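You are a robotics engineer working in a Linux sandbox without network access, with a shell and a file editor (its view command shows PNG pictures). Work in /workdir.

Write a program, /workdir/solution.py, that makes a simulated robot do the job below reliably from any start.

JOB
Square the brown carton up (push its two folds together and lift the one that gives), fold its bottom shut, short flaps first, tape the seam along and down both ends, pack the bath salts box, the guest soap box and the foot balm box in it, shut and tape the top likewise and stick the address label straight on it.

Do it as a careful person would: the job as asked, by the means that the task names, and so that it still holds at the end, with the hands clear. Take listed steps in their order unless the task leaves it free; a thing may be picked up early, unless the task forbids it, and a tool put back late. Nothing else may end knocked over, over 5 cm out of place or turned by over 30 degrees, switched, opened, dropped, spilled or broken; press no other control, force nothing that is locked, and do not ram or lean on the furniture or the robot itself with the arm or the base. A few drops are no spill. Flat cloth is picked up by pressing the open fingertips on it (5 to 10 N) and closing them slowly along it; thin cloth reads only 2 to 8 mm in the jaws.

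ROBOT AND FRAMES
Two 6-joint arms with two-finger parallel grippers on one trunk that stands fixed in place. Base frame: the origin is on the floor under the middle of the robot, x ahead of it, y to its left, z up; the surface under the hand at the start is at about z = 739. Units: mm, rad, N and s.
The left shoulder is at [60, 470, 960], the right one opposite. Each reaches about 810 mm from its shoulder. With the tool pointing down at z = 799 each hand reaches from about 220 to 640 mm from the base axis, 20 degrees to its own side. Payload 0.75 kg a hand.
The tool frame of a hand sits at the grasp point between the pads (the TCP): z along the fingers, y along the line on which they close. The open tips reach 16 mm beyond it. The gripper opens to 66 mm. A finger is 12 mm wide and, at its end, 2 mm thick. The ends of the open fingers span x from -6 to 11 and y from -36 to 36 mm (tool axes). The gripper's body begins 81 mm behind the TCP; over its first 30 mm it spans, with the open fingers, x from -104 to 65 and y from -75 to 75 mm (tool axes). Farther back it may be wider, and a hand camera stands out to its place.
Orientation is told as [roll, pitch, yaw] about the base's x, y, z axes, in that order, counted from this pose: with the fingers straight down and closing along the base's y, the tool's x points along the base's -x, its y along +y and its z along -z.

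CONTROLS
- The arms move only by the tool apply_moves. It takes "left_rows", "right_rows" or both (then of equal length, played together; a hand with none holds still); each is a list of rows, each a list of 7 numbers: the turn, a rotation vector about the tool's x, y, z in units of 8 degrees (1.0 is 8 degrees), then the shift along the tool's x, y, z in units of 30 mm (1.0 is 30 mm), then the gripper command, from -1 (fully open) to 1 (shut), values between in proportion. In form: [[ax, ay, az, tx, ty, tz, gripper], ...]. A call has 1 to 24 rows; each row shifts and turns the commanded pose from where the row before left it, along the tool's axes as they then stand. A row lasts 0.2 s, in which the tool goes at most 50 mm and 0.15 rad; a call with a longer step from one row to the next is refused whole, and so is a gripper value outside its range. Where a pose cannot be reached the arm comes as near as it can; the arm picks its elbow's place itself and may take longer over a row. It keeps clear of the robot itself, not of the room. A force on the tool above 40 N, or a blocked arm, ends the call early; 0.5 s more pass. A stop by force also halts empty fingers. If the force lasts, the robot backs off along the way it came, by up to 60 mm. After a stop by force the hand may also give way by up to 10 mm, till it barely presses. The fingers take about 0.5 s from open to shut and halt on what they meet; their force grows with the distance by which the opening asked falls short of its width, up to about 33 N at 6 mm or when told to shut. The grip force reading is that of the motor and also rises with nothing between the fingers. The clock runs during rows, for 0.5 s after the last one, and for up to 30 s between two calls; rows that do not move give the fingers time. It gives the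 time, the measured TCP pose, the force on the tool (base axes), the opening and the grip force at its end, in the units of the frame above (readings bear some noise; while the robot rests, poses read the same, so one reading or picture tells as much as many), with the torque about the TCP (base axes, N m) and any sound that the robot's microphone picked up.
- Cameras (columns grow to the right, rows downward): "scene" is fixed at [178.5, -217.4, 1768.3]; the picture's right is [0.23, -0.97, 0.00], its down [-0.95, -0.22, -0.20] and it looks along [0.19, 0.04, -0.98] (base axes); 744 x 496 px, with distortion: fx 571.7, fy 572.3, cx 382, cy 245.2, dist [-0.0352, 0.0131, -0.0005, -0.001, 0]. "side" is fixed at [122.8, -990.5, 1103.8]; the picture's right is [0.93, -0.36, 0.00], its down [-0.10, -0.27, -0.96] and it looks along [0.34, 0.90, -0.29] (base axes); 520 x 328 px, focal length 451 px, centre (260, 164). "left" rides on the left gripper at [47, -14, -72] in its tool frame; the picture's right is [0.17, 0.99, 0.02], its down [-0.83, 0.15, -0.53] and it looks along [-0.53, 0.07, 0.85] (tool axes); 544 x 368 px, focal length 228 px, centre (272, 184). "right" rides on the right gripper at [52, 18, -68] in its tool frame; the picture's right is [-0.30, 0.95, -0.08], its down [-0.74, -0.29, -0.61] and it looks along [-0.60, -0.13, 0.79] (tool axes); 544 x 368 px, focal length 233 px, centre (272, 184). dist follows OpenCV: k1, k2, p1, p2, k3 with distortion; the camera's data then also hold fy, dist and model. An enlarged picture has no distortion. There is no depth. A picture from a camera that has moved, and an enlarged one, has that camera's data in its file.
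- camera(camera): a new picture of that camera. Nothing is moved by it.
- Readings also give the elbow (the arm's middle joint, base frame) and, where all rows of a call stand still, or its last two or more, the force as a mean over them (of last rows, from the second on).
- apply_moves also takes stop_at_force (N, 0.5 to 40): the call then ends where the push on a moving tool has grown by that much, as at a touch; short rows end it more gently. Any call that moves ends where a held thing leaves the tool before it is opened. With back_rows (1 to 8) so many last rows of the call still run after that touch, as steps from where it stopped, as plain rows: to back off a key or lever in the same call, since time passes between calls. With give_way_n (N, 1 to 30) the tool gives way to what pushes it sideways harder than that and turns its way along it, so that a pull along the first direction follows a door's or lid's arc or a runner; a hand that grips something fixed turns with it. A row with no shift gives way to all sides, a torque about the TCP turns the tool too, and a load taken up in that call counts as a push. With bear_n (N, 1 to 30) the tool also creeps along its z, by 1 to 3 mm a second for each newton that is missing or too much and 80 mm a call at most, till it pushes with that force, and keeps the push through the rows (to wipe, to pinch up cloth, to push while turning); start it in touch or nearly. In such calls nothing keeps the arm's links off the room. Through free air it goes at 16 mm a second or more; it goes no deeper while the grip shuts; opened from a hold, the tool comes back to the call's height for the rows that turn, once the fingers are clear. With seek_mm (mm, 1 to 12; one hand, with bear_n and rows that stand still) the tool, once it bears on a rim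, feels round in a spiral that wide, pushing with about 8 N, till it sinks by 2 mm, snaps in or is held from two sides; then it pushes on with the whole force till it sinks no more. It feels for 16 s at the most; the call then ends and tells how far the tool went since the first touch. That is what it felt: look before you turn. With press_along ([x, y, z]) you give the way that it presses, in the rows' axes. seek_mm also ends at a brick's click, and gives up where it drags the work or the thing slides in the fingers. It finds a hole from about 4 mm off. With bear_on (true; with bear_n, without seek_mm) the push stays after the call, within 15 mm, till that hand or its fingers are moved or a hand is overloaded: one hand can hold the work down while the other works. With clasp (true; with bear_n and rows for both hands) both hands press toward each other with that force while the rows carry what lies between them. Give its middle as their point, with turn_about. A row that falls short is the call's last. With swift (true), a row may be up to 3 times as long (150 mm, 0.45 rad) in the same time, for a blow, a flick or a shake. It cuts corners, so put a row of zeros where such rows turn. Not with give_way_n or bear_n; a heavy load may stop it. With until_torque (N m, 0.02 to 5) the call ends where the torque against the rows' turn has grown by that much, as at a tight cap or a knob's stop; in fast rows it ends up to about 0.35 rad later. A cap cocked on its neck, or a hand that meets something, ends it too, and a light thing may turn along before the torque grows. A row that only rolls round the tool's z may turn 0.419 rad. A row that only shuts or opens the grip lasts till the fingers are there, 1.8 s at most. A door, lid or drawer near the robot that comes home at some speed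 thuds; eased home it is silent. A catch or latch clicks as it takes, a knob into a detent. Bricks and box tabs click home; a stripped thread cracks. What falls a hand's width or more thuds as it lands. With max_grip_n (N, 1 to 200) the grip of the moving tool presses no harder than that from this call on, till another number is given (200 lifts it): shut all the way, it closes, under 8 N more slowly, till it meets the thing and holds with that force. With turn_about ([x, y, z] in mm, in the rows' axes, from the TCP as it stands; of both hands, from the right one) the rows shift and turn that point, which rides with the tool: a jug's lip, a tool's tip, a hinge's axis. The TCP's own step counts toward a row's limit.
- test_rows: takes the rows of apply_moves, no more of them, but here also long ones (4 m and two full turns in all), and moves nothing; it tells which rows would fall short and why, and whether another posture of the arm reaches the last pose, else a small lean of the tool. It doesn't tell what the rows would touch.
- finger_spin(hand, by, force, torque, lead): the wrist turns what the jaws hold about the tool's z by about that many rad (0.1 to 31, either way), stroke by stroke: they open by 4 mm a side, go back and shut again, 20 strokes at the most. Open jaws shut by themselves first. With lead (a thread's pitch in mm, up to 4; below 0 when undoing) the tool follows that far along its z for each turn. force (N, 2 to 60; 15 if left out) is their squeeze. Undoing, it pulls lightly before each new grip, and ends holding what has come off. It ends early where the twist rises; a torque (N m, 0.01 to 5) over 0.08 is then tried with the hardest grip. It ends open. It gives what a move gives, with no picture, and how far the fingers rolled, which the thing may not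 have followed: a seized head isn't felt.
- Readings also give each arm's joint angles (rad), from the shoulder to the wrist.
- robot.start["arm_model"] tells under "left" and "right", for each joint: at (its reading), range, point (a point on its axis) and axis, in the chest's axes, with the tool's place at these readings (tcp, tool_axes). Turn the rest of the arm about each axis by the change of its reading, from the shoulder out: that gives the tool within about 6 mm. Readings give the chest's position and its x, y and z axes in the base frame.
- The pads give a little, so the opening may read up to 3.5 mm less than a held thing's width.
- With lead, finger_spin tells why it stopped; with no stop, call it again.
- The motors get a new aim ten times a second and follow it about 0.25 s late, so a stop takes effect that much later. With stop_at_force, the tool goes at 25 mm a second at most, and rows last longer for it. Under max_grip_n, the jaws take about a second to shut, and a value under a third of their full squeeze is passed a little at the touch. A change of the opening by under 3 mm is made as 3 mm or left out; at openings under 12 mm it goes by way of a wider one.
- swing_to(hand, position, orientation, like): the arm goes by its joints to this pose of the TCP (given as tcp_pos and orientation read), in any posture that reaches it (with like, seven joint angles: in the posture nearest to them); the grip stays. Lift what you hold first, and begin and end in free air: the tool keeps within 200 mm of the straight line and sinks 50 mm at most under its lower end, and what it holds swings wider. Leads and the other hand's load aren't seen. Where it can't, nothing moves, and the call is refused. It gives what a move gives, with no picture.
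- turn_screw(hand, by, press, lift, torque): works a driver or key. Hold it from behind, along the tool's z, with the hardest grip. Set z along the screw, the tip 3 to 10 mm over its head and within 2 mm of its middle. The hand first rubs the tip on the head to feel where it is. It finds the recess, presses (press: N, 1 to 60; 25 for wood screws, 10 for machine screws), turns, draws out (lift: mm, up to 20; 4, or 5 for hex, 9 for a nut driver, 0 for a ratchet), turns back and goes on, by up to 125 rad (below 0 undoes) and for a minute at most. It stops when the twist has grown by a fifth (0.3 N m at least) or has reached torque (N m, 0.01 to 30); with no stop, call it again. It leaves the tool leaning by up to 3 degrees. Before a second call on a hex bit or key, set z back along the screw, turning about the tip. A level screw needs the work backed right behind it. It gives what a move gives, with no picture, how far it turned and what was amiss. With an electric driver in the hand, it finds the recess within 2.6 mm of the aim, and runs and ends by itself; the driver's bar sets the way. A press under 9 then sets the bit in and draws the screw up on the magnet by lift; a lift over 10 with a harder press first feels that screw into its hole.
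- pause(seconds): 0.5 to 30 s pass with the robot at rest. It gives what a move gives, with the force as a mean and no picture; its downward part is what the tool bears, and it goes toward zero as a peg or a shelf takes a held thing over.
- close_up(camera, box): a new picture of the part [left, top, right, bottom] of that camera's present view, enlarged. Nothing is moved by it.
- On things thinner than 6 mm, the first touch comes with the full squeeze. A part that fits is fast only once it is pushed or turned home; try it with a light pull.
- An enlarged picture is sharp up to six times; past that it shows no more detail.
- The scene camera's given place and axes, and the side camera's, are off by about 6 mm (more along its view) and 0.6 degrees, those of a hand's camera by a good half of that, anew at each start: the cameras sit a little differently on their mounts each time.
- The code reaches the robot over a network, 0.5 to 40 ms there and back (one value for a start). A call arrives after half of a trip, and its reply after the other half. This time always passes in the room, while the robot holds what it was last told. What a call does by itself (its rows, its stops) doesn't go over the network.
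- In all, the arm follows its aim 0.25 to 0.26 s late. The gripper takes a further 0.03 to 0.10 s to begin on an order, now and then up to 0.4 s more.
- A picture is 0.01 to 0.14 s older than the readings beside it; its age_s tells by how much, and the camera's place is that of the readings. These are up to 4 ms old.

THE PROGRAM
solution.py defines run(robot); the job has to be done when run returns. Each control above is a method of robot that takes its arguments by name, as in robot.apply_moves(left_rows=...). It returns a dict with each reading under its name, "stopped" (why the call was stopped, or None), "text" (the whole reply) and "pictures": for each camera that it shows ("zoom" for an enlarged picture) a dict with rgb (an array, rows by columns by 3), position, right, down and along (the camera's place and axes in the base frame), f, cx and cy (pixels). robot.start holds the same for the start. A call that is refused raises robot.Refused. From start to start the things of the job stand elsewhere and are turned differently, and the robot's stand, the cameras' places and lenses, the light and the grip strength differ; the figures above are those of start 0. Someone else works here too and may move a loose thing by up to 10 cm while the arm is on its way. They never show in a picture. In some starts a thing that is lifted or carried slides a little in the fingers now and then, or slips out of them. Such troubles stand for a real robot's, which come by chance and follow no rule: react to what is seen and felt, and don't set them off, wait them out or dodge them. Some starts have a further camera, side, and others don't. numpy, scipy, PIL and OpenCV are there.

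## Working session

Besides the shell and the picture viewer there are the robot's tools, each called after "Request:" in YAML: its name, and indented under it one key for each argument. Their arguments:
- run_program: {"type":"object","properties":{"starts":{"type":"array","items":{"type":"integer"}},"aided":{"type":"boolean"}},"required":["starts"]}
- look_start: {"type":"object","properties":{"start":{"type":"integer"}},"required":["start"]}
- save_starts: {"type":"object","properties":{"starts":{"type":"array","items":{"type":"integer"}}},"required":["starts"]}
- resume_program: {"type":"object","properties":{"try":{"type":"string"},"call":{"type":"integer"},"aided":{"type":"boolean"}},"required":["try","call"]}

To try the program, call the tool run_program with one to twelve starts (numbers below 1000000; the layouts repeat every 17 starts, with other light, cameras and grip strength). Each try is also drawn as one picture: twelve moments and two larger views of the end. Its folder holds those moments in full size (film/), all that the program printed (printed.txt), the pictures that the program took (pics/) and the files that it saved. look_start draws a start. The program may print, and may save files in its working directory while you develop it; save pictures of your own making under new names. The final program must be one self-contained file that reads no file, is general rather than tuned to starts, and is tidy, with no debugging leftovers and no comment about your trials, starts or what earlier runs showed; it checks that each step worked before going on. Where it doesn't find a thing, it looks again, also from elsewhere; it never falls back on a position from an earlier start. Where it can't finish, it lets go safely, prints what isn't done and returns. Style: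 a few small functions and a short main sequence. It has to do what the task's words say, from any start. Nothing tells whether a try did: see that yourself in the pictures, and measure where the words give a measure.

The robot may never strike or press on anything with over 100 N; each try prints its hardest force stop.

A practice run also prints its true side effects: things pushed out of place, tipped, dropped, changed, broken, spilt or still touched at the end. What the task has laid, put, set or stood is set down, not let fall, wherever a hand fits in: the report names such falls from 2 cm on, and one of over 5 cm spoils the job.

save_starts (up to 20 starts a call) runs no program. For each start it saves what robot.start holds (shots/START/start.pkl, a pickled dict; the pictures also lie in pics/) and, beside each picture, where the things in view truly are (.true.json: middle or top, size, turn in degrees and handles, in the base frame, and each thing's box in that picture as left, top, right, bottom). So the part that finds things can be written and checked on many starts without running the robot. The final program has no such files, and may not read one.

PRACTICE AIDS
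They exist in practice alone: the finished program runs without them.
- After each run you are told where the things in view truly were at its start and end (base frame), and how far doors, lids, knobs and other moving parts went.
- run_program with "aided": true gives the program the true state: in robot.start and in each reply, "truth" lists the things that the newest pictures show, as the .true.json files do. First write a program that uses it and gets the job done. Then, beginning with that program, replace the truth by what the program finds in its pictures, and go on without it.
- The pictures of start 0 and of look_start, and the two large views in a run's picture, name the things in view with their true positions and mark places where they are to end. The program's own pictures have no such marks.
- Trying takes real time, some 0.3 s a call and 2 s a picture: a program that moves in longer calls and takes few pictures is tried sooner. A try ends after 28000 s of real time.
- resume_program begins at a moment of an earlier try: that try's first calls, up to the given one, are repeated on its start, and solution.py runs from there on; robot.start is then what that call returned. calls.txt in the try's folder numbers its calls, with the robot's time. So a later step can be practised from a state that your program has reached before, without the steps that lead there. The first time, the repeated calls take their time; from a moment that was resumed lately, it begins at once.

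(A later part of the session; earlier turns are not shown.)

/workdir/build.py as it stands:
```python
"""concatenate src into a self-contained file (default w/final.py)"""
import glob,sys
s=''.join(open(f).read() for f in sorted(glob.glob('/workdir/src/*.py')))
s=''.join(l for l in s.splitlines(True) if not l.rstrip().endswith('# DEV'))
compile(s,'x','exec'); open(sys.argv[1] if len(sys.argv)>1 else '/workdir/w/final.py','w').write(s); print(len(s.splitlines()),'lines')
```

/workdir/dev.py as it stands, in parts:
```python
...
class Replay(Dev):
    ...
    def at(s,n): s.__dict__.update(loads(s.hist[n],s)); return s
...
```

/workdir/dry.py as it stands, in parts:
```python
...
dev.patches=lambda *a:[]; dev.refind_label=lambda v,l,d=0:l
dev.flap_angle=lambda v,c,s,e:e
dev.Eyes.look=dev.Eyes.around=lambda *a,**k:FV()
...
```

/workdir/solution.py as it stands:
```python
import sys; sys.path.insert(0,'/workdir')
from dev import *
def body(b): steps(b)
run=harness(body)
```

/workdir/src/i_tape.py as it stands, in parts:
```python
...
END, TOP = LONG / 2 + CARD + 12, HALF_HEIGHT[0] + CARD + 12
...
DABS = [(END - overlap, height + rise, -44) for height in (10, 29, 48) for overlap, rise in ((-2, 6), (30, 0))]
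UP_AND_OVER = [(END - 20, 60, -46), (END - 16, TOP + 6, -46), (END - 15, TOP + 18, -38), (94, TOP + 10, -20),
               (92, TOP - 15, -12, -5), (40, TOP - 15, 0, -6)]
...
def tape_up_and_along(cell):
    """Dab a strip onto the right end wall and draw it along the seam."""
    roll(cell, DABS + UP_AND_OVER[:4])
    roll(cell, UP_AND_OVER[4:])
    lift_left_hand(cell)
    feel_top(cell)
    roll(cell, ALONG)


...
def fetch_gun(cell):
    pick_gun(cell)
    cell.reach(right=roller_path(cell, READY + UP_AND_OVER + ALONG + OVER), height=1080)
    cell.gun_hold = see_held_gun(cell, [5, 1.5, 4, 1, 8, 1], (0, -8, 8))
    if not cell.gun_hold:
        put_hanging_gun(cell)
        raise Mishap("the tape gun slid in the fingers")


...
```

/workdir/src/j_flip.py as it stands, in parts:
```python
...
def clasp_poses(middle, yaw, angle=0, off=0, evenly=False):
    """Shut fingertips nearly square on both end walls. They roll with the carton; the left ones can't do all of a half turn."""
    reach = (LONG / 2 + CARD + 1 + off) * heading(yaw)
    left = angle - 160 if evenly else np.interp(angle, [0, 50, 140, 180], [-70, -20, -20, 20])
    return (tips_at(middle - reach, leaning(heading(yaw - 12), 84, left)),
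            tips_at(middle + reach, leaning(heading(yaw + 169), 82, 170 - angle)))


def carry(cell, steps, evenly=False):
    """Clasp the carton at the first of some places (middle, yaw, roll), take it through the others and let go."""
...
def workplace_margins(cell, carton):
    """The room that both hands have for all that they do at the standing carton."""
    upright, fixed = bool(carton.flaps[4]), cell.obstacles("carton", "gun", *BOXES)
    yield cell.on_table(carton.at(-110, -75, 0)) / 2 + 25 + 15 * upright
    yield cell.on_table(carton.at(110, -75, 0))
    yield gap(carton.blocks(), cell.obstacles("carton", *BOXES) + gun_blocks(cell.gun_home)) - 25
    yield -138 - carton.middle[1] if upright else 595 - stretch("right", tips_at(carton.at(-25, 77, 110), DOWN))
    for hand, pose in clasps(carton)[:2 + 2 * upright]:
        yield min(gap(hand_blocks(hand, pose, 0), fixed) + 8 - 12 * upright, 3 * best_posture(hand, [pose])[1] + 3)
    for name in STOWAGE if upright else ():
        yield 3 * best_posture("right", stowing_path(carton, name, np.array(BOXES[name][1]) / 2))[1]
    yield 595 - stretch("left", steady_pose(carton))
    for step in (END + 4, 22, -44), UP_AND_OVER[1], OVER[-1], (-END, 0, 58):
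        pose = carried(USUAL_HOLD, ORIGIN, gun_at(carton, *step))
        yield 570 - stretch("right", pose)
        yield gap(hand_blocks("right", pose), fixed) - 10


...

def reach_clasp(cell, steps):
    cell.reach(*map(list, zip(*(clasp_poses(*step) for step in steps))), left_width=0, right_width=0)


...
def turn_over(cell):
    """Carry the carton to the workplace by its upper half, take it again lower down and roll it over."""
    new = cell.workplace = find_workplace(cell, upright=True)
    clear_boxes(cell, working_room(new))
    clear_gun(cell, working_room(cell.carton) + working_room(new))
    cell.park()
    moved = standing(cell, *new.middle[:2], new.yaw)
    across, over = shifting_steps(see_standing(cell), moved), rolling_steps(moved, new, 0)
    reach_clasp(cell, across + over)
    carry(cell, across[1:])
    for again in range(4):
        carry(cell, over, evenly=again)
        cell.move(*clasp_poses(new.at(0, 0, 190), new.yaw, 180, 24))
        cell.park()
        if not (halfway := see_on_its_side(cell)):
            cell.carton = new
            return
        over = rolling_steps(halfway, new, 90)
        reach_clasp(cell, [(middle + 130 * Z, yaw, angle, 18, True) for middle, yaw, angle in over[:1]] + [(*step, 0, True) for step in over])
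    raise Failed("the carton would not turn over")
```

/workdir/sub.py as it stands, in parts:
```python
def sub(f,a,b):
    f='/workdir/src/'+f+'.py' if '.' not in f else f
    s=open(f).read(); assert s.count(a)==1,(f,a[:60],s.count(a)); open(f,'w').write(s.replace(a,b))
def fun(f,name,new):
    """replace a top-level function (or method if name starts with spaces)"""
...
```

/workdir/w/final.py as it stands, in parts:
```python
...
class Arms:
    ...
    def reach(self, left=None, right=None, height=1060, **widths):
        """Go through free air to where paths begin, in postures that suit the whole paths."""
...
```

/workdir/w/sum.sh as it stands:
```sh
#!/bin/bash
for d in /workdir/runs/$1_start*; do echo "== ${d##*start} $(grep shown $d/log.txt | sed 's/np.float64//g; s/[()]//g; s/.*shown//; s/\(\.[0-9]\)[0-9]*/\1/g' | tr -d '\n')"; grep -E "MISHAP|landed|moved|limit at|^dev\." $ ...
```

```bash
cd /workdir && python3 - <<'E'
from sub import *
s=open('src/i_tape.py').read()
a=s.index('UP_AND_OVER = '); b=s.index('ALONG = ')
s=s[:a]+'''UPWARD = [(END - 20, 60, -46), (END - 16, TOP + 6, -46), (END - 15, TOP + 18, -38), (94, TOP + 10, -20)]
ONTO = [(92, TOP - 15, -12, -5), (40, TOP - 15, 0, -5)]
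'''+s[b:]
s=s.replace('DABS + UP_AND_OVER[:4]','DABS + UPWARD').replace('UP_AND_OVER[4:]','ONTO').replace('READY + UP_AND_OVER','READY + UPWARD + ONTO')
open('src/i_tape.py','w').write(s)
sub('j_flip','UP_AND_OVER[1]','UPWARD[1]')
sub('j_flip','''        reach_clasp(cell, [(middle + 130 * Z, yaw, angle, 18, True) for middle, yaw, angle in over[:1]] + [(*step, 0, True) for step in over])''',
'''        reach_clasp(cell, [(halfway.at(0, 130, PIVOT), halfway.yaw, 90, 18)] + over, evenly=True)''')
fun('j_flip','reach_clasp','''def reach_clasp(cell, steps, evenly=False):
    cell.reach(*map(list, zip(*(clasp_poses(*step, evenly=evenly) for step in steps))), left_width=0, right_width=0)
''')
sub('j_flip','carry(cell, over, evenly=again)','carry(cell, over, evenly=again > 0)')
s=open('dry.py').read()
s=s.replace("dev.flap_angle=","dev.see_on_its_side=lambda c:None\ndev.flap_angle=")
open('dry.py','w').write(s)
E
grep -n UP_AND_OVER src/*.py dev.py dry.py; export OMP_NUM_THREADS=1; timeout 550 python3 dry.py 1 15 2>&1 | cut -c1-200
./rs.sh 139_start134 381 'new=b.workplace; halfway=see_on_its_side(b); over=rolling_steps(halfway,new,90)\n    reach_clasp(b,[(halfway.at(0,130,PIVOT),halfway.yaw,90,18)]+over,evenly=True); carry(b,over,True); b.move(*clasp_poses(new.at(0,0,190),new.yaw,180,24)); b.park(); b.say(see_on_its_side(b)); b.carton=new; steps(b,4)'; cat solution.py
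```

```text
1: t=902 calls=526 right trunk -5 roll:215<tape_down_and_cut:277 
15: t=884 calls=521 left trunk 11 turn_long_flap:161<fold_long_flap:174; right trunk 0 roll:215<tape_down_and_cut:277 
import sys; sys.path.insert(0,'/workdir')
from dev import *
def body(b):
    b.quiet=1; b.tracing=0
    new=b.workplace; halfway=see_on_its_side(b); over=rolling_steps(halfway,new,90)
    reach_clasp(b,[(halfway.at(0,130,PIVOT),halfway.yaw,90,18)]+over,evenly=True); carry(b,over,True); b.move(*clasp_poses(new.at(0,0,190),new.yaw,180,24)); b.park(); b.say(see_on_its_side(b)); b.carton=new; steps(b,4)
run=harness(body,('139_start134',381))
```

Request:
resume_program:
  try: "139_start134"
  call: 381
  aided: true

```text
start 134: the program ran to its end; ended at 1425 s after 368 calls; force stops 0; side effects: none; picture: runs/140_start134/film.png
truly, at the start (base frame, mm): brown carton middle [371.0, -198.0, 732.0], turned -101.0 degrees; bath salts box middle [398.0, 194.0, 751.0], turned 121.0 degrees; brown carton inside top [327.0, -190.0, 809.0], turned -101.0 degrees; guest soap box middle [505.0, 144.0, 746.0], turned -143.0 degrees; foot balm box middle [484.0, -17.0, 749.0], turned -38.0 degrees; address label middle [618.0, 88.0, 806.0], turned -108.0 degrees; brown carton left wall middle [377.0, -164.0, 739.0], turned to 2.0 degrees (shut 90.0, open 0.0); brown carton left bottom flap middle [294.0, -148.0, 739.0], turned to 0.0 degrees (shut 90.0, open 0.0); brown carton left top flap middle [461.0, -180.0, 739.0], turned to 0.0 degrees (shut 90.0, open 0.0); brown carton front bottom flap middle [283.0, -181.0, 732.0], turned to 0.0 degrees (shut 90.0, open 0.0); brown carton front top flap middle [458.0, -215.0, 732.0], turned to 0.0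 degrees (shut 90.0, open 0.0); brown carton back wall middle [342.0, -345.0, 741.0], turned to 178.0 degrees (shut 90.0, open 0.0); brown carton back bottom flap middle [255.0, -329.0, 741.0], turned to 0.0 degrees (shut 90.0, open 0.0); brown carton back top flap middle [429.0, -362.0, 741.0], turned to 0.0 degrees (shut 90.0, open 0.0); carton leaflet middle [750.0, -274.0, 863.0], turned -111.0 degrees
truly, at the end (base frame, mm): brown carton middle [458.0, -116.0, 783.0], turned -58.0 degrees; bath salts box middle [402.0, -154.0, 790.0], turned 34.0 degrees; brown carton inside top [393.0, -156.0, 738.0], turned -58.0 degrees; guest soap box middle [405.0, -120.0, 752.0], turned -147.0 degrees; foot balm box middle [429.0, -167.0, 754.0], turned -146.0 degrees; address label middle [412.0, -141.0, 835.0], turned -149.0 degrees; red tape gun middle [384.0, -594.0, 759.0], turned 32.0 degrees
truly, parts that move: brown carton left wall turns from 90 (shut) to 0 (open) degrees: 2 at the start, 2 to 135 on the way, 87.9 at the end; brown carton left bottom flap turns from 90 (shut) to 0 (open) degrees: 0 at the start, -0.4 to 148.7 on the way, 89.7 at the end; brown carton left top flap turns from 90 (shut) to 0 (open) degrees: 0 at the start, -1 to 150.5 on the way, 90 at the end; brown carton front bottom flap turns from 90 (shut) to 0 (open) degrees: 0 at the start, -0.1 to 90.3 on the way, 90 at the end; brown carton front top flap turns from 90 (shut) to 0 (open) degrees: 0 at the start, -1.1 to 90.3 on the way, 90.3 at the end; brown carton back wall turns from 90 (shut) to 0 (open) degrees: 178 at the start, 45 to 178 on the way, 92.1 at the end; brown carton back bottom flap turns from 90 (shut) to 0 (open) degrees: 0 at the start, -3.2 to 90.3 on the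 way, 90 at the end; brown carton back top flap turns from 90 (shut) to 0 (open) degrees: 0 at the start, 0 to 90.3 on the way, 90.2 at the end
```

```bash
cd /workdir && w/sum.sh 140; grep -E "aside|hold" runs/140_start134/log.txt; python3 w/t50.py 140
python3 build.py; python3 w/lint.py; cp w/final.py solution.py; wc -l solution.py; cp solution.py w/solution_141.py; rm -rf w/src_141; cp -r src w/src_141; grep -n "say\|DEV\|truth\|dbg" solution.py | head
```

```text
== 134  [1.0, 1.0, 1.0]
[666] hold [ 2.   0.1 -2.2  0.4  6.9  0.1] 85.2
[685] hold [ 0.1  0.3  5.5 -0.6  3.5 -0.2] 70.7
[685] aside [-131.6    0.6   37.1]
0 1 x,z [150.  68.] y [-20. -20. -20. -20. -20.]
1 1 x,z [98. 73.] y [7. 7. 7. 7. 7.]
2 1 x,z [34. 64.] y [6. 6. 6. 6. 6.]
3 1 x,z [-57.  64.] y [4. 4. 4. 4. 4.]
4 1 x,z [-128.   37.] y [2. 2. 2. 2. 2.]
5 1 x,z [-125.    1.] y [4. 4. 4. 4. 4.]
2443 lines
unused []
undefined set()
twice []
suspects []
2444 lines; longest [144, 144, 147, 152, 154]
2443 solution.py
```

Request:
run_program:
  starts: [140,141,142,143,144,145,146,147,148,149,150,151]

```text
start 140: the program ran to its end; ended at 1319 s after 672 calls; force stops 0; side effects: none; picture: runs/141_start140/film.png
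truly, at the start (base frame, mm): bath salts box middle [356.0, 174.0, 763.0], turned -98.0 degrees; brown carton inside top [448.0, -141.0, 820.0], turned -125.0 degrees; guest soap box middle [463.0, 300.0, 758.0], turned 178.0 degrees; foot balm box middle [367.0, 39.0, 761.0], turned -101.0 degrees; address label middle [503.0, 50.0, 817.0], turned -99.0 degrees; brown carton back bottom flap middle [325.0, -238.0, 752.0], turned to 0.0 degrees (shut 90.0, open 0.0); brown carton front bottom flap middle [412.0, -115.0, 743.0], turned to 0.0 degrees (shut 90.0, open 0.0); brown carton left bottom flap middle [435.0, -89.0, 750.0], turned to 0.0 degrees (shut 90.0, open 0.0); brown carton right bottom flap middle [308.0, -269.0, 746.0], turned to -0.0 degrees (shut 90.0, open 0.0); brown carton back wall middle [398.0, -289.0, 752.0], turned to 178.0 degrees (shut 90.0, open 0.0); brown carton left wall middle [505.0, -138.0, 750.0], turned to 2.0 degrees (shut 90.0, open 0.0); brown carton right wall middle [378.0, -318.0, 746.0], turned to 2.0 degrees (shut 90.0, open 0.0); brown carton back top flap middle [471.0, -340.0, 752.0], turned to 0.0 degrees (shut 90.0, open 0.0); label feeder middle [529.0, 46.0, 779.0], turned -99.0 degrees; brown carton front top flap middle [557.0, -218.0, 743.0], turned to 0.0 degrees (shut 90.0, open 0.0); brown carton left top flap middle [574.0, -187.0, 750.0], turned to 0.0 degrees (shut 90.0, open 0.0)
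truly, at the end (base frame, mm): brown carton middle [468.0, -106.0, 794.0], turned -53.0 degrees; bath salts box middle [414.0, -147.0, 805.0], turned -142.0 degrees; brown carton inside top [406.0, -152.0, 749.0], turned -53.0 degrees; guest soap box middle [413.0, -115.0, 764.0], turned 38.0 degrees; foot balm box middle [446.0, -156.0, 767.0], turned -141.0 degrees; address label middle [426.0, -136.0, 846.0], turned -143.0 degrees; red tape gun middle [433.0, -528.0, 770.0], turned -45.0 degrees
truly, parts that move: brown carton back bottom flap turns from 90 (shut) to 0 (open) degrees: 0 at the start, -3.5 to 90.3 on the way, 90 at the end; brown carton front bottom flap turns from 90 (shut) to 0 (open) degrees: 0 at the start, -0.1 to 90.3 on the way, 90 at the end; brown carton left bottom flap turns from 90 (shut) to 0 (open) degrees: 0 at the start, -0.2 to 147.9 on the way, 89.7 at the end; brown carton right bottom flap turns from 90 (shut) to 0 (open) degrees: -0 at the start, -0.1 to 148.9 on the way, 89.7 at the end; brown carton back wall turns from 90 (shut) to 0 (open) degrees: 178 at the start, 45 to 178 on the way, 91.7 at the end; brown carton left wall turns from 90 (shut) to 0 (open) degrees: 2 at the start, 2 to 135 on the way, 88.3 at the end; brown carton right wall turns from 90 (shut) to 0 (open) degrees: 2 at the start, 2 to 135 on the way, 88.3 at the end; brown carton back top flap turns from 90 (shut) to 0 (open) degrees: 0 at the start, -0.3 to 90.3 on the way, 90.2 at the end

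start 141: the program ran to its end; ended at 1311 s after 680 calls; force stops 0; side effects: none; picture: runs/141_start141/film.png
truly, at the start (base frame, mm): bath salts box middle [459.0, 61.0, 754.0], turned 167.0 degrees; brown carton inside top [457.0, -166.0, 812.0], turned -89.0 degrees; guest soap box middle [629.0, 200.0, 749.0], turned -11.0 degrees; foot balm box middle [427.0, 206.0, 752.0], turned 76.0 degrees; address label middle [619.0, 83.0, 809.0], turned -106.0 degrees; brown carton left bottom flap middle [416.0, -132.0, 742.0], turned to 0.0 degrees (shut 90.0, open 0.0); brown carton front bottom flap middle [413.0, -167.0, 736.0], turned to 0.0 degrees (shut 90.0, open 0.0); brown carton back bottom flap middle [417.0, -317.0, 745.0], turned to 0.0 degrees (shut 90.0, open 0.0); brown carton left wall middle [501.0, -130.0, 742.0], turned to 2.0 degrees (shut 90.0, open 0.0); brown carton right bottom flap middle [421.0, -352.0, 738.0], turned to -0.0 degrees (shut 90.0, open 0.0); brown carton back wall middle [505.0, -315.0, 745.0], turned to 178.0 degrees (shut 90.0, open 0.0); brown carton right wall middle [506.0, -350.0, 738.0], turned to 2.0 degrees (shut 90.0, open 0.0); brown carton left top flap middle [586.0, -128.0, 742.0], turned to 0.0 degrees (shut 90.0, open 0.0); brown carton front top flap middle [591.0, -163.0, 736.0], turned to 0.0 degrees (shut 90.0, open 0.0); label feeder middle [643.0, 76.0, 771.0], turned -106.0 degrees; brown carton back top flap middle [594.0, -313.0, 745.0], turned to 0.0 degrees (shut 90.0, open 0.0)
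truly, at the end (base frame, mm): brown carton middle [481.0, -98.0, 786.0], turned -53.0 degrees; bath salts box middle [424.0, -143.0, 793.0], turned -141.0 degrees; brown carton inside top [420.0, -144.0, 742.0], turned -53.0 degrees; guest soap box middle [425.0, -109.0, 755.0], turned -142.0 degrees; foot balm box middle [454.0, -153.0, 758.0], turned 38.0 degrees; address label middle [438.0, -135.0, 839.0], turned -144.0 degrees; red tape gun middle [486.0, -558.0, 763.0], turned -47.0 degrees
truly, parts that move: brown carton left bottom flap turns from 90 (shut) to 0 (open) degrees: 0 at the start, -0.4 to 149 on the way, 89.7 at the end; brown carton front bottom flap turns from 90 (shut) to 0 (open) degrees: 0 at the start, -0.3 to 90.3 on the way, 90 at the end; brown carton back bottom flap turns from 90 (shut) to 0 (open) degrees: 0 at the start, -4.6 to 90.3 on the way, 90 at the end; brown carton left wall turns from 90 (shut) to 0 (open) degrees: 2 at the start, 2 to 135 on the way, 87.8 at the end; brown carton right bottom flap turns from 90 (shut) to 0 (open) degrees: -0 at the start, -0.1 to 148.5 on the way, 89.7 at the end; brown carton back wall turns from 90 (shut) to 0 (open) degrees: 178 at the start, 45 to 178 on the way, 92.2 at the end; brown carton right wall turns from 90 (shut) to 0 (open) degrees: 2 at the start, 2 to 135 on the way, 87.8 at the end; brown carton left top flap turns from 90 (shut) to 0 (open) degrees: 0 at the start, -1.1 to 153.2 on the way, 91.3 at the end

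start 142: the program ran to its end; ended at 1410 s after 699 calls; force stops 0; side effects: none; picture: runs/141_start142/film.png
truly, at the start (base frame, mm): brown carton middle [452.0, -114.0, 748.0], turned -101.0 degrees; bath salts box middle [458.0, 103.0, 766.0], turned 2.0 degrees; brown carton inside top [408.0, -105.0, 825.0], turned -101.0 degrees; guest soap box middle [444.0, 351.0, 761.0], turned 78.0 degrees; foot balm box middle [525.0, 187.0, 764.0], turned 13.0 degrees; address label middle [653.0, 134.0, 822.0], turned -60.0 degrees; brown carton back bottom flap middle [335.0, -243.0, 757.0], turned to 0.0 degrees (shut 90.0, open 0.0); brown carton front bottom flap middle [365.0, -96.0, 748.0], turned to 0.0 degrees (shut 90.0, open 0.0); brown carton left bottom flap middle [376.0, -63.0, 755.0], turned to 0.0 degrees (shut 90.0, open 0.0); label feeder middle [676.0, 147.0, 784.0], turned -60.0 degrees; brown carton right bottom flap middle [332.0, -278.0, 751.0], turned to -0.0 degrees (shut 90.0, open 0.0); brown carton back wall middle [422.0, -261.0, 757.0], turned to 178.0 degrees (shut 90.0, open 0.0); brown carton left wall middle [459.0, -79.0, 755.0], turned to 2.0 degrees (shut 90.0, open 0.0); brown carton back top flap middle [509.0, -278.0, 757.0], turned to 0.0 degrees (shut 90.0, open 0.0); brown carton left top flap middle [542.0, -96.0, 755.0], turned to 0.0 degrees (shut 90.0, open 0.0); brown carton front top flap middle [539.0, -132.0, 748.0], turned to 0.0 degrees (shut 90.0, open 0.0)
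truly, at the end (base frame, mm): brown carton middle [474.0, -119.0, 799.0], turned -53.0 degrees; bath salts box middle [425.0, -164.0, 803.0], turned 39.0 degrees; brown carton inside top [413.0, -166.0, 754.0], turned -53.0 degrees; guest soap box middle [420.0, -129.0, 767.0], turned 39.0 degrees; foot balm box middle [454.0, -178.0, 771.0], turned -142.0 degrees; address label middle [429.0, -151.0, 851.0], turned -144.0 degrees; red tape gun middle [519.0, -488.0, 775.0], turned -12.0 degrees
truly, parts that move: brown carton back bottom flap turns from 90 (shut) to 0 (open) degrees: 0 at the start, -3.8 to 90.3 on the way, 90 at the end; brown carton front bottom flap turns from 90 (shut) to 0 (open) degrees: 0 at the start, -0.1 to 90.3 on the way, 90 at the end; brown carton left bottom flap turns from 90 (shut) to 0 (open) degrees: 0 at the start, 0 to 149 on the way, 89.7 at the end; brown carton right bottom flap turns from 90 (shut) to 0 (open) degrees: -0 at the start, -0.8 to 150.3 on the way, 89.7 at the end; brown carton back wall turns from 90 (shut) to 0 (open) degrees: 178 at the start, 45 to 178 on the way, 91.5 at the end; brown carton left wall turns from 90 (shut) to 0 (open) degrees: 2 at the start, 2 to 135 on the way, 88.5 at the end; brown carton back top flap turns from 90 (shut) to 0 (open) degrees: 0 at the start, 0 to 90.3 on the way, 90.2 at the end; brown carton left top flap turns from 90 (shut) to 0 (open) degrees: 0 at the start, -0.1 to 149.6 on the way, 90 at the end

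start 143: the program ran to its end; ended at 1393 s after 730 calls; force stops 0; side effects: none; picture: runs/141_start143/film.png
truly, at the start (base frame, mm): brown carton middle [434.0, -194.0, 733.0], turned -83.0 degrees; bath salts box middle [392.0, 104.0, 750.0], turned -117.0 degrees; brown carton inside top [390.0, -200.0, 810.0], turned -83.0 degrees; guest soap box middle [255.0, 130.0, 745.0], turned 160.0 degrees; foot balm box middle [461.0, 235.0, 748.0], turned 50.0 degrees; address label middle [550.0, 89.0, 806.0], turned -101.0 degrees; brown carton back wall middle [453.0, -343.0, 742.0], turned to 178.0 degrees (shut 90.0, open 0.0); brown carton back bottom flap middle [364.0, -354.0, 742.0], turned to 0.0 degrees (shut 90.0, open 0.0); brown carton front bottom flap middle [346.0, -205.0, 733.0], turned to 0.0 degrees (shut 90.0, open 0.0); brown carton left wall middle [430.0, -160.0, 739.0], turned to 2.0 degrees (shut 90.0, open 0.0); brown carton left bottom flap middle [346.0, -170.0, 739.0], turned to 0.0 degrees (shut 90.0, open 0.0); brown carton back top flap middle [541.0, -332.0, 742.0], turned to 0.0 degrees (shut 90.0, open 0.0); brown carton front top flap middle [522.0, -184.0, 733.0], turned to 0.0 degrees (shut 90.0, open 0.0); brown carton left top flap middle [514.0, -149.0, 739.0], turned to 0.0 degrees (shut 90.0, open 0.0); label feeder middle [575.0, 85.0, 769.0], turned -101.0 degrees; red tape gun middle [569.0, -517.0, 760.0], turned 34.0 degrees
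truly, at the end (base frame, mm): brown carton middle [475.0, -105.0, 783.0], turned -54.0 degrees; bath salts box middle [421.0, -150.0, 787.0], turned -142.0 degrees; brown carton inside top [413.0, -149.0, 739.0], turned -54.0 degrees; guest soap box middle [416.0, -112.0, 752.0], turned 38.0 degrees; foot balm box middle [454.0, -160.0, 755.0], turned 40.0 degrees; address label middle [432.0, -138.0, 836.0], turned -144.0 degrees
truly, parts that move: brown carton back wall turns from 90 (shut) to 0 (open) degrees: 178 at the start, 45 to 178 on the way, 91.8 at the end; brown carton back bottom flap turns from 90 (shut) to 0 (open) degrees: 0 at the start, -4.5 to 90.3 on the way, 90 at the end; brown carton front bottom flap turns from 90 (shut) to 0 (open) degrees: 0 at the start, -0.1 to 90.3 on the way, 90 at the end; brown carton left wall turns from 90 (shut) to 0 (open) degrees: 2 at the start, 2 to 135 on the way, 88.2 at the end; brown carton left bottom flap turns from 90 (shut) to 0 (open) degrees: 0 at the start, 0 to 148.6 on the way, 89.7 at the end; brown carton back top flap turns from 90 (shut) to 0 (open) degrees: 0 at the start, 0 to 90.4 on the way, 90.3 at the end; brown carton front top flap turns from 90 (shut) to 0 (open) degrees: 0 at the start, -0.9 to 90.4 on the way, 90.4 at the end; brown carton left top flap turns from 90 (shut) to 0 (open) degrees: 0 at the start, -0.1 to 150.9 on the way, 90.5 at the end

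start 144: the program ran to its end; ended at 1513 s after 731 calls; force stops 0; side effects: none; picture: runs/141_start144/film.png
truly, at the start (base frame, mm): brown carton middle [495.0, -66.0, 741.0], turned -76.0 degrees; bath salts box middle [458.0, 141.0, 758.0], turned -160.0 degrees; brown carton inside top [451.0, -77.0, 818.0], turned -76.0 degrees; guest soap box middle [328.0, 153.0, 754.0], turned -63.0 degrees; foot balm box middle [361.0, 325.0, 756.0], turned 5.0 degrees; address label middle [503.0, 329.0, 814.0], turned -91.0 degrees; brown carton left bottom flap middle [404.0, -53.0, 747.0], turned to 0.0 degrees (shut 90.0, open 0.0); label feeder middle [529.0, 328.0, 777.0], turned -91.0 degrees; brown carton front bottom flap middle [408.0, -88.0, 741.0], turned to 0.0 degrees (shut 90.0, open 0.0); brown carton left wall middle [486.0, -32.0, 747.0], turned to 2.0 degrees (shut 90.0, open 0.0); brown carton back bottom flap middle [445.0, -233.0, 750.0], turned to 0.0 degrees (shut 90.0, open 0.0); brown carton right bottom flap middle [457.0, -266.0, 744.0], turned to -0.0 degrees (shut 90.0, open 0.0); brown carton left top flap middle [569.0, -11.0, 747.0], turned to 0.0 degrees (shut 90.0, open 0.0); brown carton back wall middle [531.0, -212.0, 750.0], turned to 178.0 degrees (shut 90.0, open 0.0); brown carton front top flap middle [581.0, -45.0, 741.0], turned to 0.0 degrees (shut 90.0, open 0.0); brown carton right wall middle [540.0, -246.0, 744.0], turned to 2.0 degrees (shut 90.0, open 0.0)
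truly, at the end (base frame, mm): brown carton middle [472.0, -97.0, 792.0], turned -52.0 degrees; bath salts box middle [417.0, -143.0, 795.0], turned -141.0 degrees; brown carton inside top [411.0, -144.0, 747.0], turned -52.0 degrees; guest soap box middle [417.0, -104.0, 760.0], turned -142.0 degrees; foot balm box middle [452.0, -148.0, 762.0], turned 39.0 degrees; address label middle [429.0, -132.0, 844.0], turned -142.0 degrees
truly, parts that move: brown carton left bottom flap turns from 90 (shut) to 0 (open) degrees: 0 at the start, -0.3 to 149 on the way, 89.7 at the end; brown carton front bottom flap turns from 90 (shut) to 0 (open) degrees: 0 at the start, -0.1 to 90.3 on the way, 90 at the end; brown carton left wall turns from 90 (shut) to 0 (open) degrees: 2 at the start, 2 to 135 on the way, 88.6 at the end; brown carton back bottom flap turns from 90 (shut) to 0 (open) degrees: 0 at the start, -4.3 to 90.3 on the way, 90 at the end; brown carton right bottom flap turns from 90 (shut) to 0 (open) degrees: -0 at the start, -0.2 to 150 on the way, 89.7 at the end; brown carton left top flap turns from 90 (shut) to 0 (open) degrees: 0 at the start, -0.1 to 150.3 on the way, 90.5 at the end; brown carton back wall turns from 90 (shut) to 0 (open) degrees: 178 at the start, 45 to 178 on the way, 91.4 at the end; brown carton front top flap turns from 90 (shut) to 0 (open) degrees: 0 at the start, -0.7 to 90.4 on the way, 90.4 at the end

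start 145: the program ran to its end; ended at 1431 s after 758 calls; force stops 0; side effects: none; picture: runs/141_start145/film.png
truly, at the start (base frame, mm): brown carton middle [496.0, -114.0, 742.0], turned -115.0 degrees; bath salts box middle [481.0, 155.0, 759.0], turned 175.0 degrees; brown carton inside top [455.0, -96.0, 819.0], turned -115.0 degrees; guest soap box middle [498.0, 246.0, 754.0], turned 164.0 degrees; foot balm box middle [373.0, 59.0, 757.0], turned 59.0 degrees; address label middle [652.0, 77.0, 815.0], turned -110.0 degrees; brown carton back bottom flap middle [352.0, -214.0, 751.0], turned to 0.0 degrees (shut 90.0, open 0.0); brown carton right bottom flap middle [341.0, -247.0, 744.0], turned to -0.0 degrees (shut 90.0, open 0.0); brown carton front bottom flap middle [415.0, -77.0, 742.0], turned to 0.0 degrees (shut 90.0, open 0.0); brown carton left bottom flap middle [433.0, -47.0, 748.0], turned to 0.0 degrees (shut 90.0, open 0.0); brown carton back wall middle [433.0, -250.0, 751.0], turned to 178.0 degrees (shut 90.0, open 0.0); brown carton left wall middle [510.0, -82.0, 748.0], turned to 2.0 degrees (shut 90.0, open 0.0); brown carton back top flap middle [514.0, -287.0, 751.0], turned to 0.0 degrees (shut 90.0, open 0.0); brown carton front top flap middle [576.0, -151.0, 742.0], turned to 0.0 degrees (shut 90.0, open 0.0); brown carton left top flap middle [587.0, -118.0, 748.0], turned to 0.0 degrees (shut 90.0, open 0.0); red tape gun middle [404.0, -446.0, 769.0], turned -48.0 degrees
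truly, at the end (base frame, mm): brown carton middle [467.0, -108.0, 792.0], turned -55.0 degrees; bath salts box middle [411.0, -152.0, 796.0], turned 37.0 degrees; brown carton inside top [404.0, -152.0, 748.0], turned -55.0 degrees; guest soap box middle [409.0, -118.0, 760.0], turned 37.0 degrees; foot balm box middle [441.0, -164.0, 763.0], turned 38.0 degrees; address label middle [424.0, -141.0, 845.0], turned -145.0 degrees; red tape gun middle [402.0, -446.0, 769.0], turned -48.0 degrees
truly, parts that move: brown carton back bottom flap turns from 90 (shut) to 0 (open) degrees: 0 at the start, -3.8 to 90.4 on the way, 90 at the end; brown carton right bottom flap turns from 90 (shut) to 0 (open) degrees: -0 at the start, -0 to 152.1 on the way, 89.7 at the end; brown carton front bottom flap turns from 90 (shut) to 0 (open) degrees: 0 at the start, -0.2 to 90.3 on the way, 90 at the end; brown carton left bottom flap turns from 90 (shut) to 0 (open) degrees: 0 at the start, -0.2 to 148.7 on the way, 89.7 at the end; brown carton back wall turns from 90 (shut) to 0 (open) degrees: 178 at the start, 45 to 178 on the way, 91.9 at the end; brown carton left wall turns from 90 (shut) to 0 (open) degrees: 2 at the start, 2 to 135 on the way, 88.1 at the end; brown carton back top flap turns from 90 (shut) to 0 (open) degrees: 0 at the start, 0 to 90.3 on the way, 90.2 at the end; brown carton front top flap turns from 90 (shut) to 0 (open) degrees: 0 at the start, -1.3 to 90.3 on the way, 90.3 at the end

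start 146: the program ran to its end; ended at 1336 s after 705 calls; force stops 0; side effects: none; picture: runs/141_start146/film.png
truly, at the start (base frame, mm): brown carton middle [427.0, -240.0, 732.0], turned -96.0 degrees; bath salts box middle [400.0, -50.0, 750.0], turned -159.0 degrees; brown carton inside top [382.0, -235.0, 809.0], turned -96.0 degrees; guest soap box middle [377.0, 179.0, 745.0], turned -82.0 degrees; foot balm box middle [347.0, 63.0, 748.0], turned 11.0 degrees; address label middle [553.0, -10.0, 806.0], turned -91.0 degrees; brown carton left wall middle [430.0, -205.0, 739.0], turned to 2.0 degrees (shut 90.0, open 0.0); brown carton front bottom flap middle [338.0, -230.0, 732.0], turned to 0.0 degrees (shut 90.0, open 0.0); brown carton left bottom flap middle [346.0, -196.0, 739.0], turned to 0.0 degrees (shut 90.0, open 0.0); brown carton back wall middle [410.0, -389.0, 741.0], turned to 178.0 degrees (shut 90.0, open 0.0); brown carton left top flap middle [515.0, -215.0, 739.0], turned to 0.0 degrees (shut 90.0, open 0.0); brown carton front top flap middle [515.0, -250.0, 732.0], turned to 0.0 degrees (shut 90.0, open 0.0); brown carton back bottom flap middle [322.0, -379.0, 741.0], turned to 0.0 degrees (shut 90.0, open 0.0); brown carton back top flap middle [498.0, -399.0, 741.0], turned to 0.0 degrees (shut 90.0, open 0.0); label feeder middle [579.0, -11.0, 768.0], turned -91.0 degrees; carton leaflet middle [788.0, -347.0, 863.0], turned -91.0 degrees
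truly, at the end (base frame, mm): brown carton middle [474.0, -107.0, 783.0], turned -56.0 degrees; bath salts box middle [421.0, -151.0, 788.0], turned -143.0 degrees; brown carton inside top [411.0, -151.0, 738.0], turned -56.0 degrees; guest soap box middle [420.0, -119.0, 751.0], turned -144.0 degrees; foot balm box middle [447.0, -163.0, 754.0], turned 36.0 degrees; address label middle [431.0, -139.0, 835.0], turned -146.0 degrees; red tape gun middle [422.0, -636.0, 759.0], turned -37.0 degrees
truly, parts that move: brown carton left wall turns from 90 (shut) to 0 (open) degrees: 2 at the start, 2 to 135 on the way, 87.5 at the end; brown carton front bottom flap turns from 90 (shut) to 0 (open) degrees: 0 at the start, -1.2 to 90.4 on the way, 90 at the end; brown carton left bottom flap turns from 90 (shut) to 0 (open) degrees: 0 at the start, -5.9 to 151.2 on the way, 89.7 at the end; brown carton back wall turns from 90 (shut) to 0 (open) degrees: 178 at the start, 45 to 178 on the way, 92.5 at the end; brown carton left top flap turns from 90 (shut) to 0 (open) degrees: 0 at the start, -0.1 to 153.3 on the way, 91.9 at the end; brown carton front top flap turns from 90 (shut) to 0 (open) degrees: 0 at the start, -0.7 to 90.4 on the way, 90.4 at the end; brown carton back bottom flap turns from 90 (shut) to 0 (open) degrees: 0 at the start, -4 to 90.4 on the way, 90 at the end; brown carton back top flap turns from 90 (shut) to 0 (open) degrees: 0 at the start, -0.3 to 90.4 on the way, 90.3 at the end

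start 147: the program ran to its end; ended at 1526 s after 761 calls; force stops 0; side effects: none; picture: runs/141_start147/film.png
truly, at the start (base frame, mm): brown carton middle [336.0, -249.0, 732.0], turned -101.0 degrees; bath salts box middle [402.0, -29.0, 750.0], turned 160.0 degrees; brown carton inside top [293.0, -241.0, 809.0], turned -101.0 degrees; guest soap box middle [421.0, 235.0, 745.0], turned -19.0 degrees; foot balm box middle [350.0, 124.0, 748.0], turned -23.0 degrees; address label middle [570.0, -74.0, 806.0], turned -67.0 degrees; brown carton back top flap middle [394.0, -414.0, 741.0], turned to 0.0 degrees (shut 90.0, open 0.0); brown carton back wall middle [307.0, -396.0, 741.0], turned to 178.0 degrees (shut 90.0, open 0.0); brown carton front top flap middle [424.0, -267.0, 732.0], turned to 0.0 degrees (shut 90.0, open 0.0); brown carton left top flap middle [427.0, -232.0, 739.0], turned to 0.0 degrees (shut 90.0, open 0.0); brown carton left wall middle [343.0, -215.0, 739.0], turned to 2.0 degrees (shut 90.0, open 0.0); brown carton back bottom flap middle [220.0, -379.0, 741.0], turned to 0.0 degrees (shut 90.0, open 0.0); red tape gun middle [354.0, -632.0, 759.0], turned 3.0 degrees; brown carton left bottom flap middle [260.0, -198.0, 739.0], turned to 0.0 degrees (shut 90.0, open 0.0); brown carton front bottom flap middle [249.0, -232.0, 732.0], turned to 0.0 degrees (shut 90.0, open 0.0); carton leaflet middle [730.0, -442.0, 863.0], turned -107.0 degrees
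truly, at the end (base frame, mm): brown carton middle [410.0, -157.0, 783.0], turned -54.0 degrees; bath salts box middle [356.0, -201.0, 789.0], turned 38.0 degrees; brown carton inside top [348.0, -203.0, 738.0], turned -54.0 degrees; guest soap box middle [354.0, -166.0, 751.0], turned -142.0 degrees; foot balm box middle [384.0, -213.0, 754.0], turned -144.0 degrees; address label middle [371.0, -189.0, 836.0], turned -143.0 degrees; red tape gun middle [349.0, -632.0, 759.0], turned 4.0 degrees
truly, parts that move: brown carton back top flap turns from 90 (shut) to 0 (open) degrees: 0 at the start, -0.6 to 90.3 on the way, 90.2 at the end; brown carton back wall turns from 90 (shut) to 0 (open) degrees: 178 at the start, 45 to 178 on the way, 91.5 at the end; brown carton front top flap turns from 90 (shut) to 0 (open) degrees: 0 at the start, -1.5 to 90.3 on the way, 90.3 at the end; brown carton left top flap turns from 90 (shut) to 0 (open) degrees: 0 at the start, -1.8 to 149 on the way, 90 at the end; brown carton left wall turns from 90 (shut) to 0 (open) degrees: 2 at the start, 2 to 135 on the way, 88.5 at the end; brown carton back bottom flap turns from 90 (shut) to 0 (open) degrees: 0 at the start, -3.5 to 90.3 on the way, 90 at the end; brown carton left bottom flap turns from 90 (shut) to 0 (open) degrees: 0 at the start, -0.3 to 151.9 on the way, 89.7 at the end; brown carton front bottom flap turns from 90 (shut) to 0 (open) degrees: 0 at the start, -0.8 to 90.3 on the way, 90 at the end

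start 148: the program ran to its end; ended at 1316 s after 652 calls; force stops 0; side effects: none; picture: runs/141_start148/film.png
truly, at the start (base frame, mm): brown carton middle [442.0, -58.0, 732.0], turned -80.0 degrees; bath salts box middle [410.0, 303.0, 750.0], turned -78.0 degrees; brown carton inside top [398.0, -66.0, 809.0], turned -80.0 degrees; guest soap box middle [420.0, 168.0, 745.0], turned 175.0 degrees; foot balm box middle [647.0, 329.0, 748.0], turned 118.0 degrees; address label middle [581.0, 201.0, 806.0], turned -95.0 degrees; brown carton left bottom flap middle [352.0, -39.0, 739.0], turned to 0.0 degrees (shut 90.0, open 0.0); brown carton front bottom flap middle [355.0, -74.0, 732.0], turned to 0.0 degrees (shut 90.0, open 0.0); brown carton left wall middle [436.0, -24.0, 739.0], turned to 2.0 degrees (shut 90.0, open 0.0); brown carton back bottom flap middle [381.0, -222.0, 741.0], turned to 0.0 degrees (shut 90.0, open 0.0); brown carton left top flap middle [520.0, -9.0, 739.0], turned to 0.0 degrees (shut 90.0, open 0.0); brown carton back wall middle [469.0, -206.0, 741.0], turned to 178.0 degrees (shut 90.0, open 0.0); brown carton front top flap middle [530.0, -43.0, 732.0], turned to 0.0 degrees (shut 90.0, open 0.0); brown carton back top flap middle [556.0, -190.0, 741.0], turned to 0.0 degrees (shut 90.0, open 0.0); label feeder middle [607.0, 198.0, 768.0], turned -95.0 degrees
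truly, at the end (base frame, mm): brown carton middle [467.0, -109.0, 783.0], turned -53.0 degrees; bath salts box middle [412.0, -151.0, 787.0], turned -141.0 degrees; brown carton inside top [406.0, -156.0, 738.0], turned -53.0 degrees; guest soap box middle [413.0, -121.0, 751.0], turned 39.0 degrees; foot balm box middle [439.0, -161.0, 753.0], turned 39.0 degrees; address label middle [425.0, -144.0, 835.0], turned -143.0 degrees
truly, parts that move: brown carton left bottom flap turns from 90 (shut) to 0 (open) degrees: 0 at the start, -0.1 to 148.5 on the way, 89.7 at the end; brown carton front bottom flap turns from 90 (shut) to 0 (open) degrees: 0 at the start, -0.1 to 90.3 on the way, 90 at the end; brown carton left wall turns from 90 (shut) to 0 (open) degrees: 2 at the start, 2 to 135 on the way, 88.3 at the end; brown carton back bottom flap turns from 90 (shut) to 0 (open) degrees: 0 at the start, -4.3 to 90.3 on the way, 90 at the end; brown carton left top flap turns from 90 (shut) to 0 (open) degrees: 0 at the start, -0.3 to 151.4 on the way, 90.8 at the end; brown carton back wall turns from 90 (shut) to 0 (open) degrees: 178 at the start, 45 to 178 on the way, 91.7 at the end; brown carton front top flap turns from 90 (shut) to 0 (open) degrees: 0 at the start, -0.5 to 90.4 on the way, 90.3 at the end; brown carton back top flap turns from 90 (shut) to 0 (open) degrees: 0 at the start, -0.2 to 90.3 on the way, 90.2 at the end

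start 149: the program ran to its end; ended at 1367 s after 693 calls; force stops 0; side effects: none; picture: runs/141_start149/film.png
truly, at the start (base frame, mm): brown carton middle [388.0, -121.0, 735.0], turned -95.0 degrees; bath salts box middle [596.0, 294.0, 753.0], turned -7.0 degrees; brown carton inside top [344.0, -117.0, 812.0], turned -95.0 degrees; guest soap box middle [368.0, 133.0, 748.0], turned 150.0 degrees; foot balm box middle [485.0, 114.0, 751.0], turned 17.0 degrees; address label middle [632.0, 103.0, 808.0], turned -123.0 degrees; brown carton left bottom flap middle [307.0, -78.0, 742.0], turned to 0.0 degrees (shut 90.0, open 0.0); brown carton front bottom flap middle [300.0, -113.0, 735.0], turned to 0.0 degrees (shut 90.0, open 0.0); brown carton left wall middle [391.0, -86.0, 742.0], turned to 2.0 degrees (shut 90.0, open 0.0); brown carton left top flap middle [476.0, -94.0, 742.0], turned to 0.0 degrees (shut 90.0, open 0.0); brown carton back bottom flap middle [285.0, -262.0, 744.0], turned to 0.0 degrees (shut 90.0, open 0.0); brown carton front top flap middle [476.0, -130.0, 735.0], turned to 0.0 degrees (shut 90.0, open 0.0); brown carton back wall middle [374.0, -270.0, 744.0], turned to 178.0 degrees (shut 90.0, open 0.0); brown carton right bottom flap middle [286.0, -297.0, 738.0], turned to -0.0 degrees (shut 90.0, open 0.0); brown carton right wall middle [371.0, -306.0, 738.0], turned to 2.0 degrees (shut 90.0, open 0.0); brown carton back top flap middle [462.0, -279.0, 744.0], turned to 0.0 degrees (shut 90.0, open 0.0)
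truly, at the end (base frame, mm): brown carton middle [474.0, -105.0, 786.0], turned -54.0 degrees; bath salts box middle [419.0, -150.0, 792.0], turned -142.0 degrees; brown carton inside top [412.0, -150.0, 741.0], turned -54.0 degrees; guest soap box middle [417.0, -115.0, 754.0], turned 38.0 degrees; foot balm box middle [454.0, -157.0, 757.0], turned 38.0 degrees; address label middle [429.0, -135.0, 838.0], turned -145.0 degrees; red tape gun middle [503.0, -491.0, 762.0], turned -39.0 degrees
truly, parts that move: brown carton left bottom flap turns from 90 (shut) to 0 (open) degrees: 0 at the start, -0.5 to 148.1 on the way, 89.7 at the end; brown carton front bottom flap turns from 90 (shut) to 0 (open) degrees: 0 at the start, -0.1 to 90.3 on the way, 90 at the end; brown carton left wall turns from 90 (shut) to 0 (open) degrees: 2 at the start, 2 to 135 on the way, 88.2 at the end; brown carton left top flap turns from 90 (shut) to 0 (open) degrees: 0 at the start, -0.9 to 151 on the way, 90 at the end; brown carton back bottom flap turns from 90 (shut) to 0 (open) degrees: 0 at the start, -4.2 to 90.3 on the way, 90 at the end; brown carton front top flap turns from 90 (shut) to 0 (open) degrees: 0 at the start, -0.3 to 90.3 on the way, 90.3 at the end; brown carton back wall turns from 90 (shut) to 0 (open) degrees: 178 at the start, 45 to 178 on the way, 91.8 at the end; brown carton right bottom flap turns from 90 (shut) to 0 (open) degrees: -0 at the start, -0.1 to 156.7 on the way, 89.7 at the end

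start 150: the program ran to its end; ended at 1404 s after 736 calls; force stops 0; side effects: none; picture: runs/141_start150/film.png
truly, at the start (base frame, mm): bath salts box middle [341.0, 128.0, 750.0], turned 56.0 degrees; brown carton inside top [457.0, -233.0, 810.0], turned -115.0 degrees; guest soap box middle [366.0, 12.0, 745.0], turned -128.0 degrees; foot balm box middle [322.0, -102.0, 748.0], turned 116.0 degrees; address label middle [527.0, 10.0, 806.0], turned -55.0 degrees; brown carton back wall middle [434.0, -387.0, 742.0], turned to 178.0 degrees (shut 90.0, open 0.0); brown carton back bottom flap middle [354.0, -350.0, 742.0], turned to 0.0 degrees (shut 90.0, open 0.0); brown carton right wall middle [419.0, -419.0, 736.0], turned to 2.0 degrees (shut 90.0, open 0.0); brown carton right bottom flap middle [342.0, -383.0, 736.0], turned to -0.0 degrees (shut 90.0, open 0.0); brown carton back top flap middle [515.0, -425.0, 742.0], turned to 0.0 degrees (shut 90.0, open 0.0); brown carton right top flap middle [496.0, -455.0, 736.0], turned to -0.0 degrees (shut 90.0, open 0.0); brown carton front bottom flap middle [417.0, -214.0, 733.0], turned to 0.0 degrees (shut 90.0, open 0.0); brown carton left wall middle [512.0, -220.0, 739.0], turned to 2.0 degrees (shut 90.0, open 0.0); brown carton left bottom flap middle [435.0, -184.0, 739.0], turned to 0.0 degrees (shut 90.0, open 0.0); brown carton front top flap middle [578.0, -289.0, 733.0], turned to 0.0 degrees (shut 90.0, open 0.0); brown carton left top flap middle [589.0, -256.0, 739.0], turned to 0.0 degrees (shut 90.0, open 0.0)
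truly, at the end (base frame, mm): brown carton middle [414.0, -153.0, 784.0], turned -55.0 degrees; bath salts box middle [357.0, -197.0, 787.0], turned 36.0 degrees; brown carton inside top [352.0, -197.0, 739.0], turned -55.0 degrees; guest soap box middle [360.0, -159.0, 752.0], turned -145.0 degrees; foot balm box middle [385.0, -207.0, 754.0], turned 36.0 degrees; address label middle [369.0, -184.0, 836.0], turned -144.0 degrees; red tape gun middle [529.0, -664.0, 760.0], turned -15.0 degrees
truly, parts that move: brown carton back wall turns from 90 (shut) to 0 (open) degrees: 178 at the start, 45 to 178 on the way, 90.3 at the end; brown carton back bottom flap turns from 90 (shut) to 0 (open) degrees: 0 at the start, -4.3 to 90.3 on the way, 90 at the end; brown carton right wall turns from 90 (shut) to 0 (open) degrees: 2 at the start, 2 to 135 on the way, 89.7 at the end; brown carton right bottom flap turns from 90 (shut) to 0 (open) degrees: -0 at the start, -0.3 to 150 on the way, 89.7 at the end; brown carton back top flap turns from 90 (shut) to 0 (open) degrees: 0 at the start, 0 to 90.4 on the way, 90.3 at the end; brown carton right top flap turns from 90 (shut) to 0 (open) degrees: -0 at the start, -0.3 to 151.9 on the way, 90.9 at the end; brown carton front bottom flap turns from 90 (shut) to 0 (open) degrees: 0 at the start, -0.1 to 90.3 on the way, 90 at the end; brown carton left wall turns from 90 (shut) to 0 (open) degrees: 2 at the start, 2 to 135 on the way, 89.7 at the end

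start 151: the program ran to its end; ended at 1413 s after 729 calls; force stops 0; side effects: none; picture: runs/141_start151/film.png
truly, at the start (base frame, mm): brown carton middle [371.0, -198.0, 732.0], turned -101.0 degrees; bath salts box middle [398.0, 194.0, 751.0], turned 121.0 degrees; brown carton inside top [327.0, -190.0, 809.0], turned -101.0 degrees; guest soap box middle [505.0, 144.0, 746.0], turned -143.0 degrees; foot balm box middle [484.0, -17.0, 749.0], turned -38.0 degrees; address label middle [618.0, 88.0, 806.0], turned -108.0 degrees; brown carton left wall middle [377.0, -164.0, 739.0], turned to 2.0 degrees (shut 90.0, open 0.0); brown carton left bottom flap middle [294.0, -148.0, 739.0], turned to 0.0 degrees (shut 90.0, open 0.0); brown carton front bottom flap middle [283.0, -181.0, 732.0], turned to 0.0 degrees (shut 90.0, open 0.0); brown carton left top flap middle [461.0, -180.0, 739.0], turned to 0.0 degrees (shut 90.0, open 0.0); brown carton front top flap middle [458.0, -215.0, 732.0], turned to 0.0 degrees (shut 90.0, open 0.0); brown carton back wall middle [342.0, -345.0, 741.0], turned to 178.0 degrees (shut 90.0, open 0.0); brown carton back bottom flap middle [255.0, -329.0, 741.0], turned to 0.0 degrees (shut 90.0, open 0.0); brown carton back top flap middle [429.0, -362.0, 741.0], turned to 0.0 degrees (shut 90.0, open 0.0); label feeder middle [643.0, 79.0, 768.0], turned -108.0 degrees; carton leaflet middle [750.0, -274.0, 863.0], turned -111.0 degrees
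truly, at the end (base frame, mm): brown carton middle [452.0, -108.0, 783.0], turned -57.0 degrees; bath salts box middle [393.0, -146.0, 790.0], turned 35.0 degrees; brown carton inside top [388.0, -150.0, 738.0], turned -57.0 degrees; guest soap box middle [396.0, -115.0, 752.0], turned -147.0 degrees; foot balm box middle [418.0, -159.0, 754.0], turned -146.0 degrees; address label middle [407.0, -139.0, 835.0], turned -147.0 degrees; red tape gun middle [386.0, -592.0, 759.0], turned 32.0 degrees
truly, parts that move: brown carton left wall turns from 90 (shut) to 0 (open) degrees: 2 at the start, 2 to 135 on the way, 87.4 at the end; brown carton left bottom flap turns from 90 (shut) to 0 (open) degrees: 0 at the start, -0.7 to 150.2 on the way, 89.7 at the end; brown carton front bottom flap turns from 90 (shut) to 0 (open) degrees: 0 at the start, -0.1 to 90.3 on the way, 90 at the end; brown carton left top flap turns from 90 (shut) to 0 (open) degrees: 0 at the start, -0.9 to 152.4 on the way, 91.6 at the end; brown carton front top flap turns from 90 (shut) to 0 (open) degrees: 0 at the start, -0.5 to 90.4 on the way, 90.3 at the end; brown carton back wall turns from 90 (shut) to 0 (open) degrees: 178 at the start, 45 to 178 on the way, 92.6 at the end; brown carton back bottom flap turns from 90 (shut) to 0 (open) degrees: 0 at the start, -4.2 to 90.3 on the way, 90 at the end; brown carton back top flap turns from 90 (shut) to 0 (open) degrees: 0 at the start, -0.4 to 90.3 on the way, 90.2 at the end
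```

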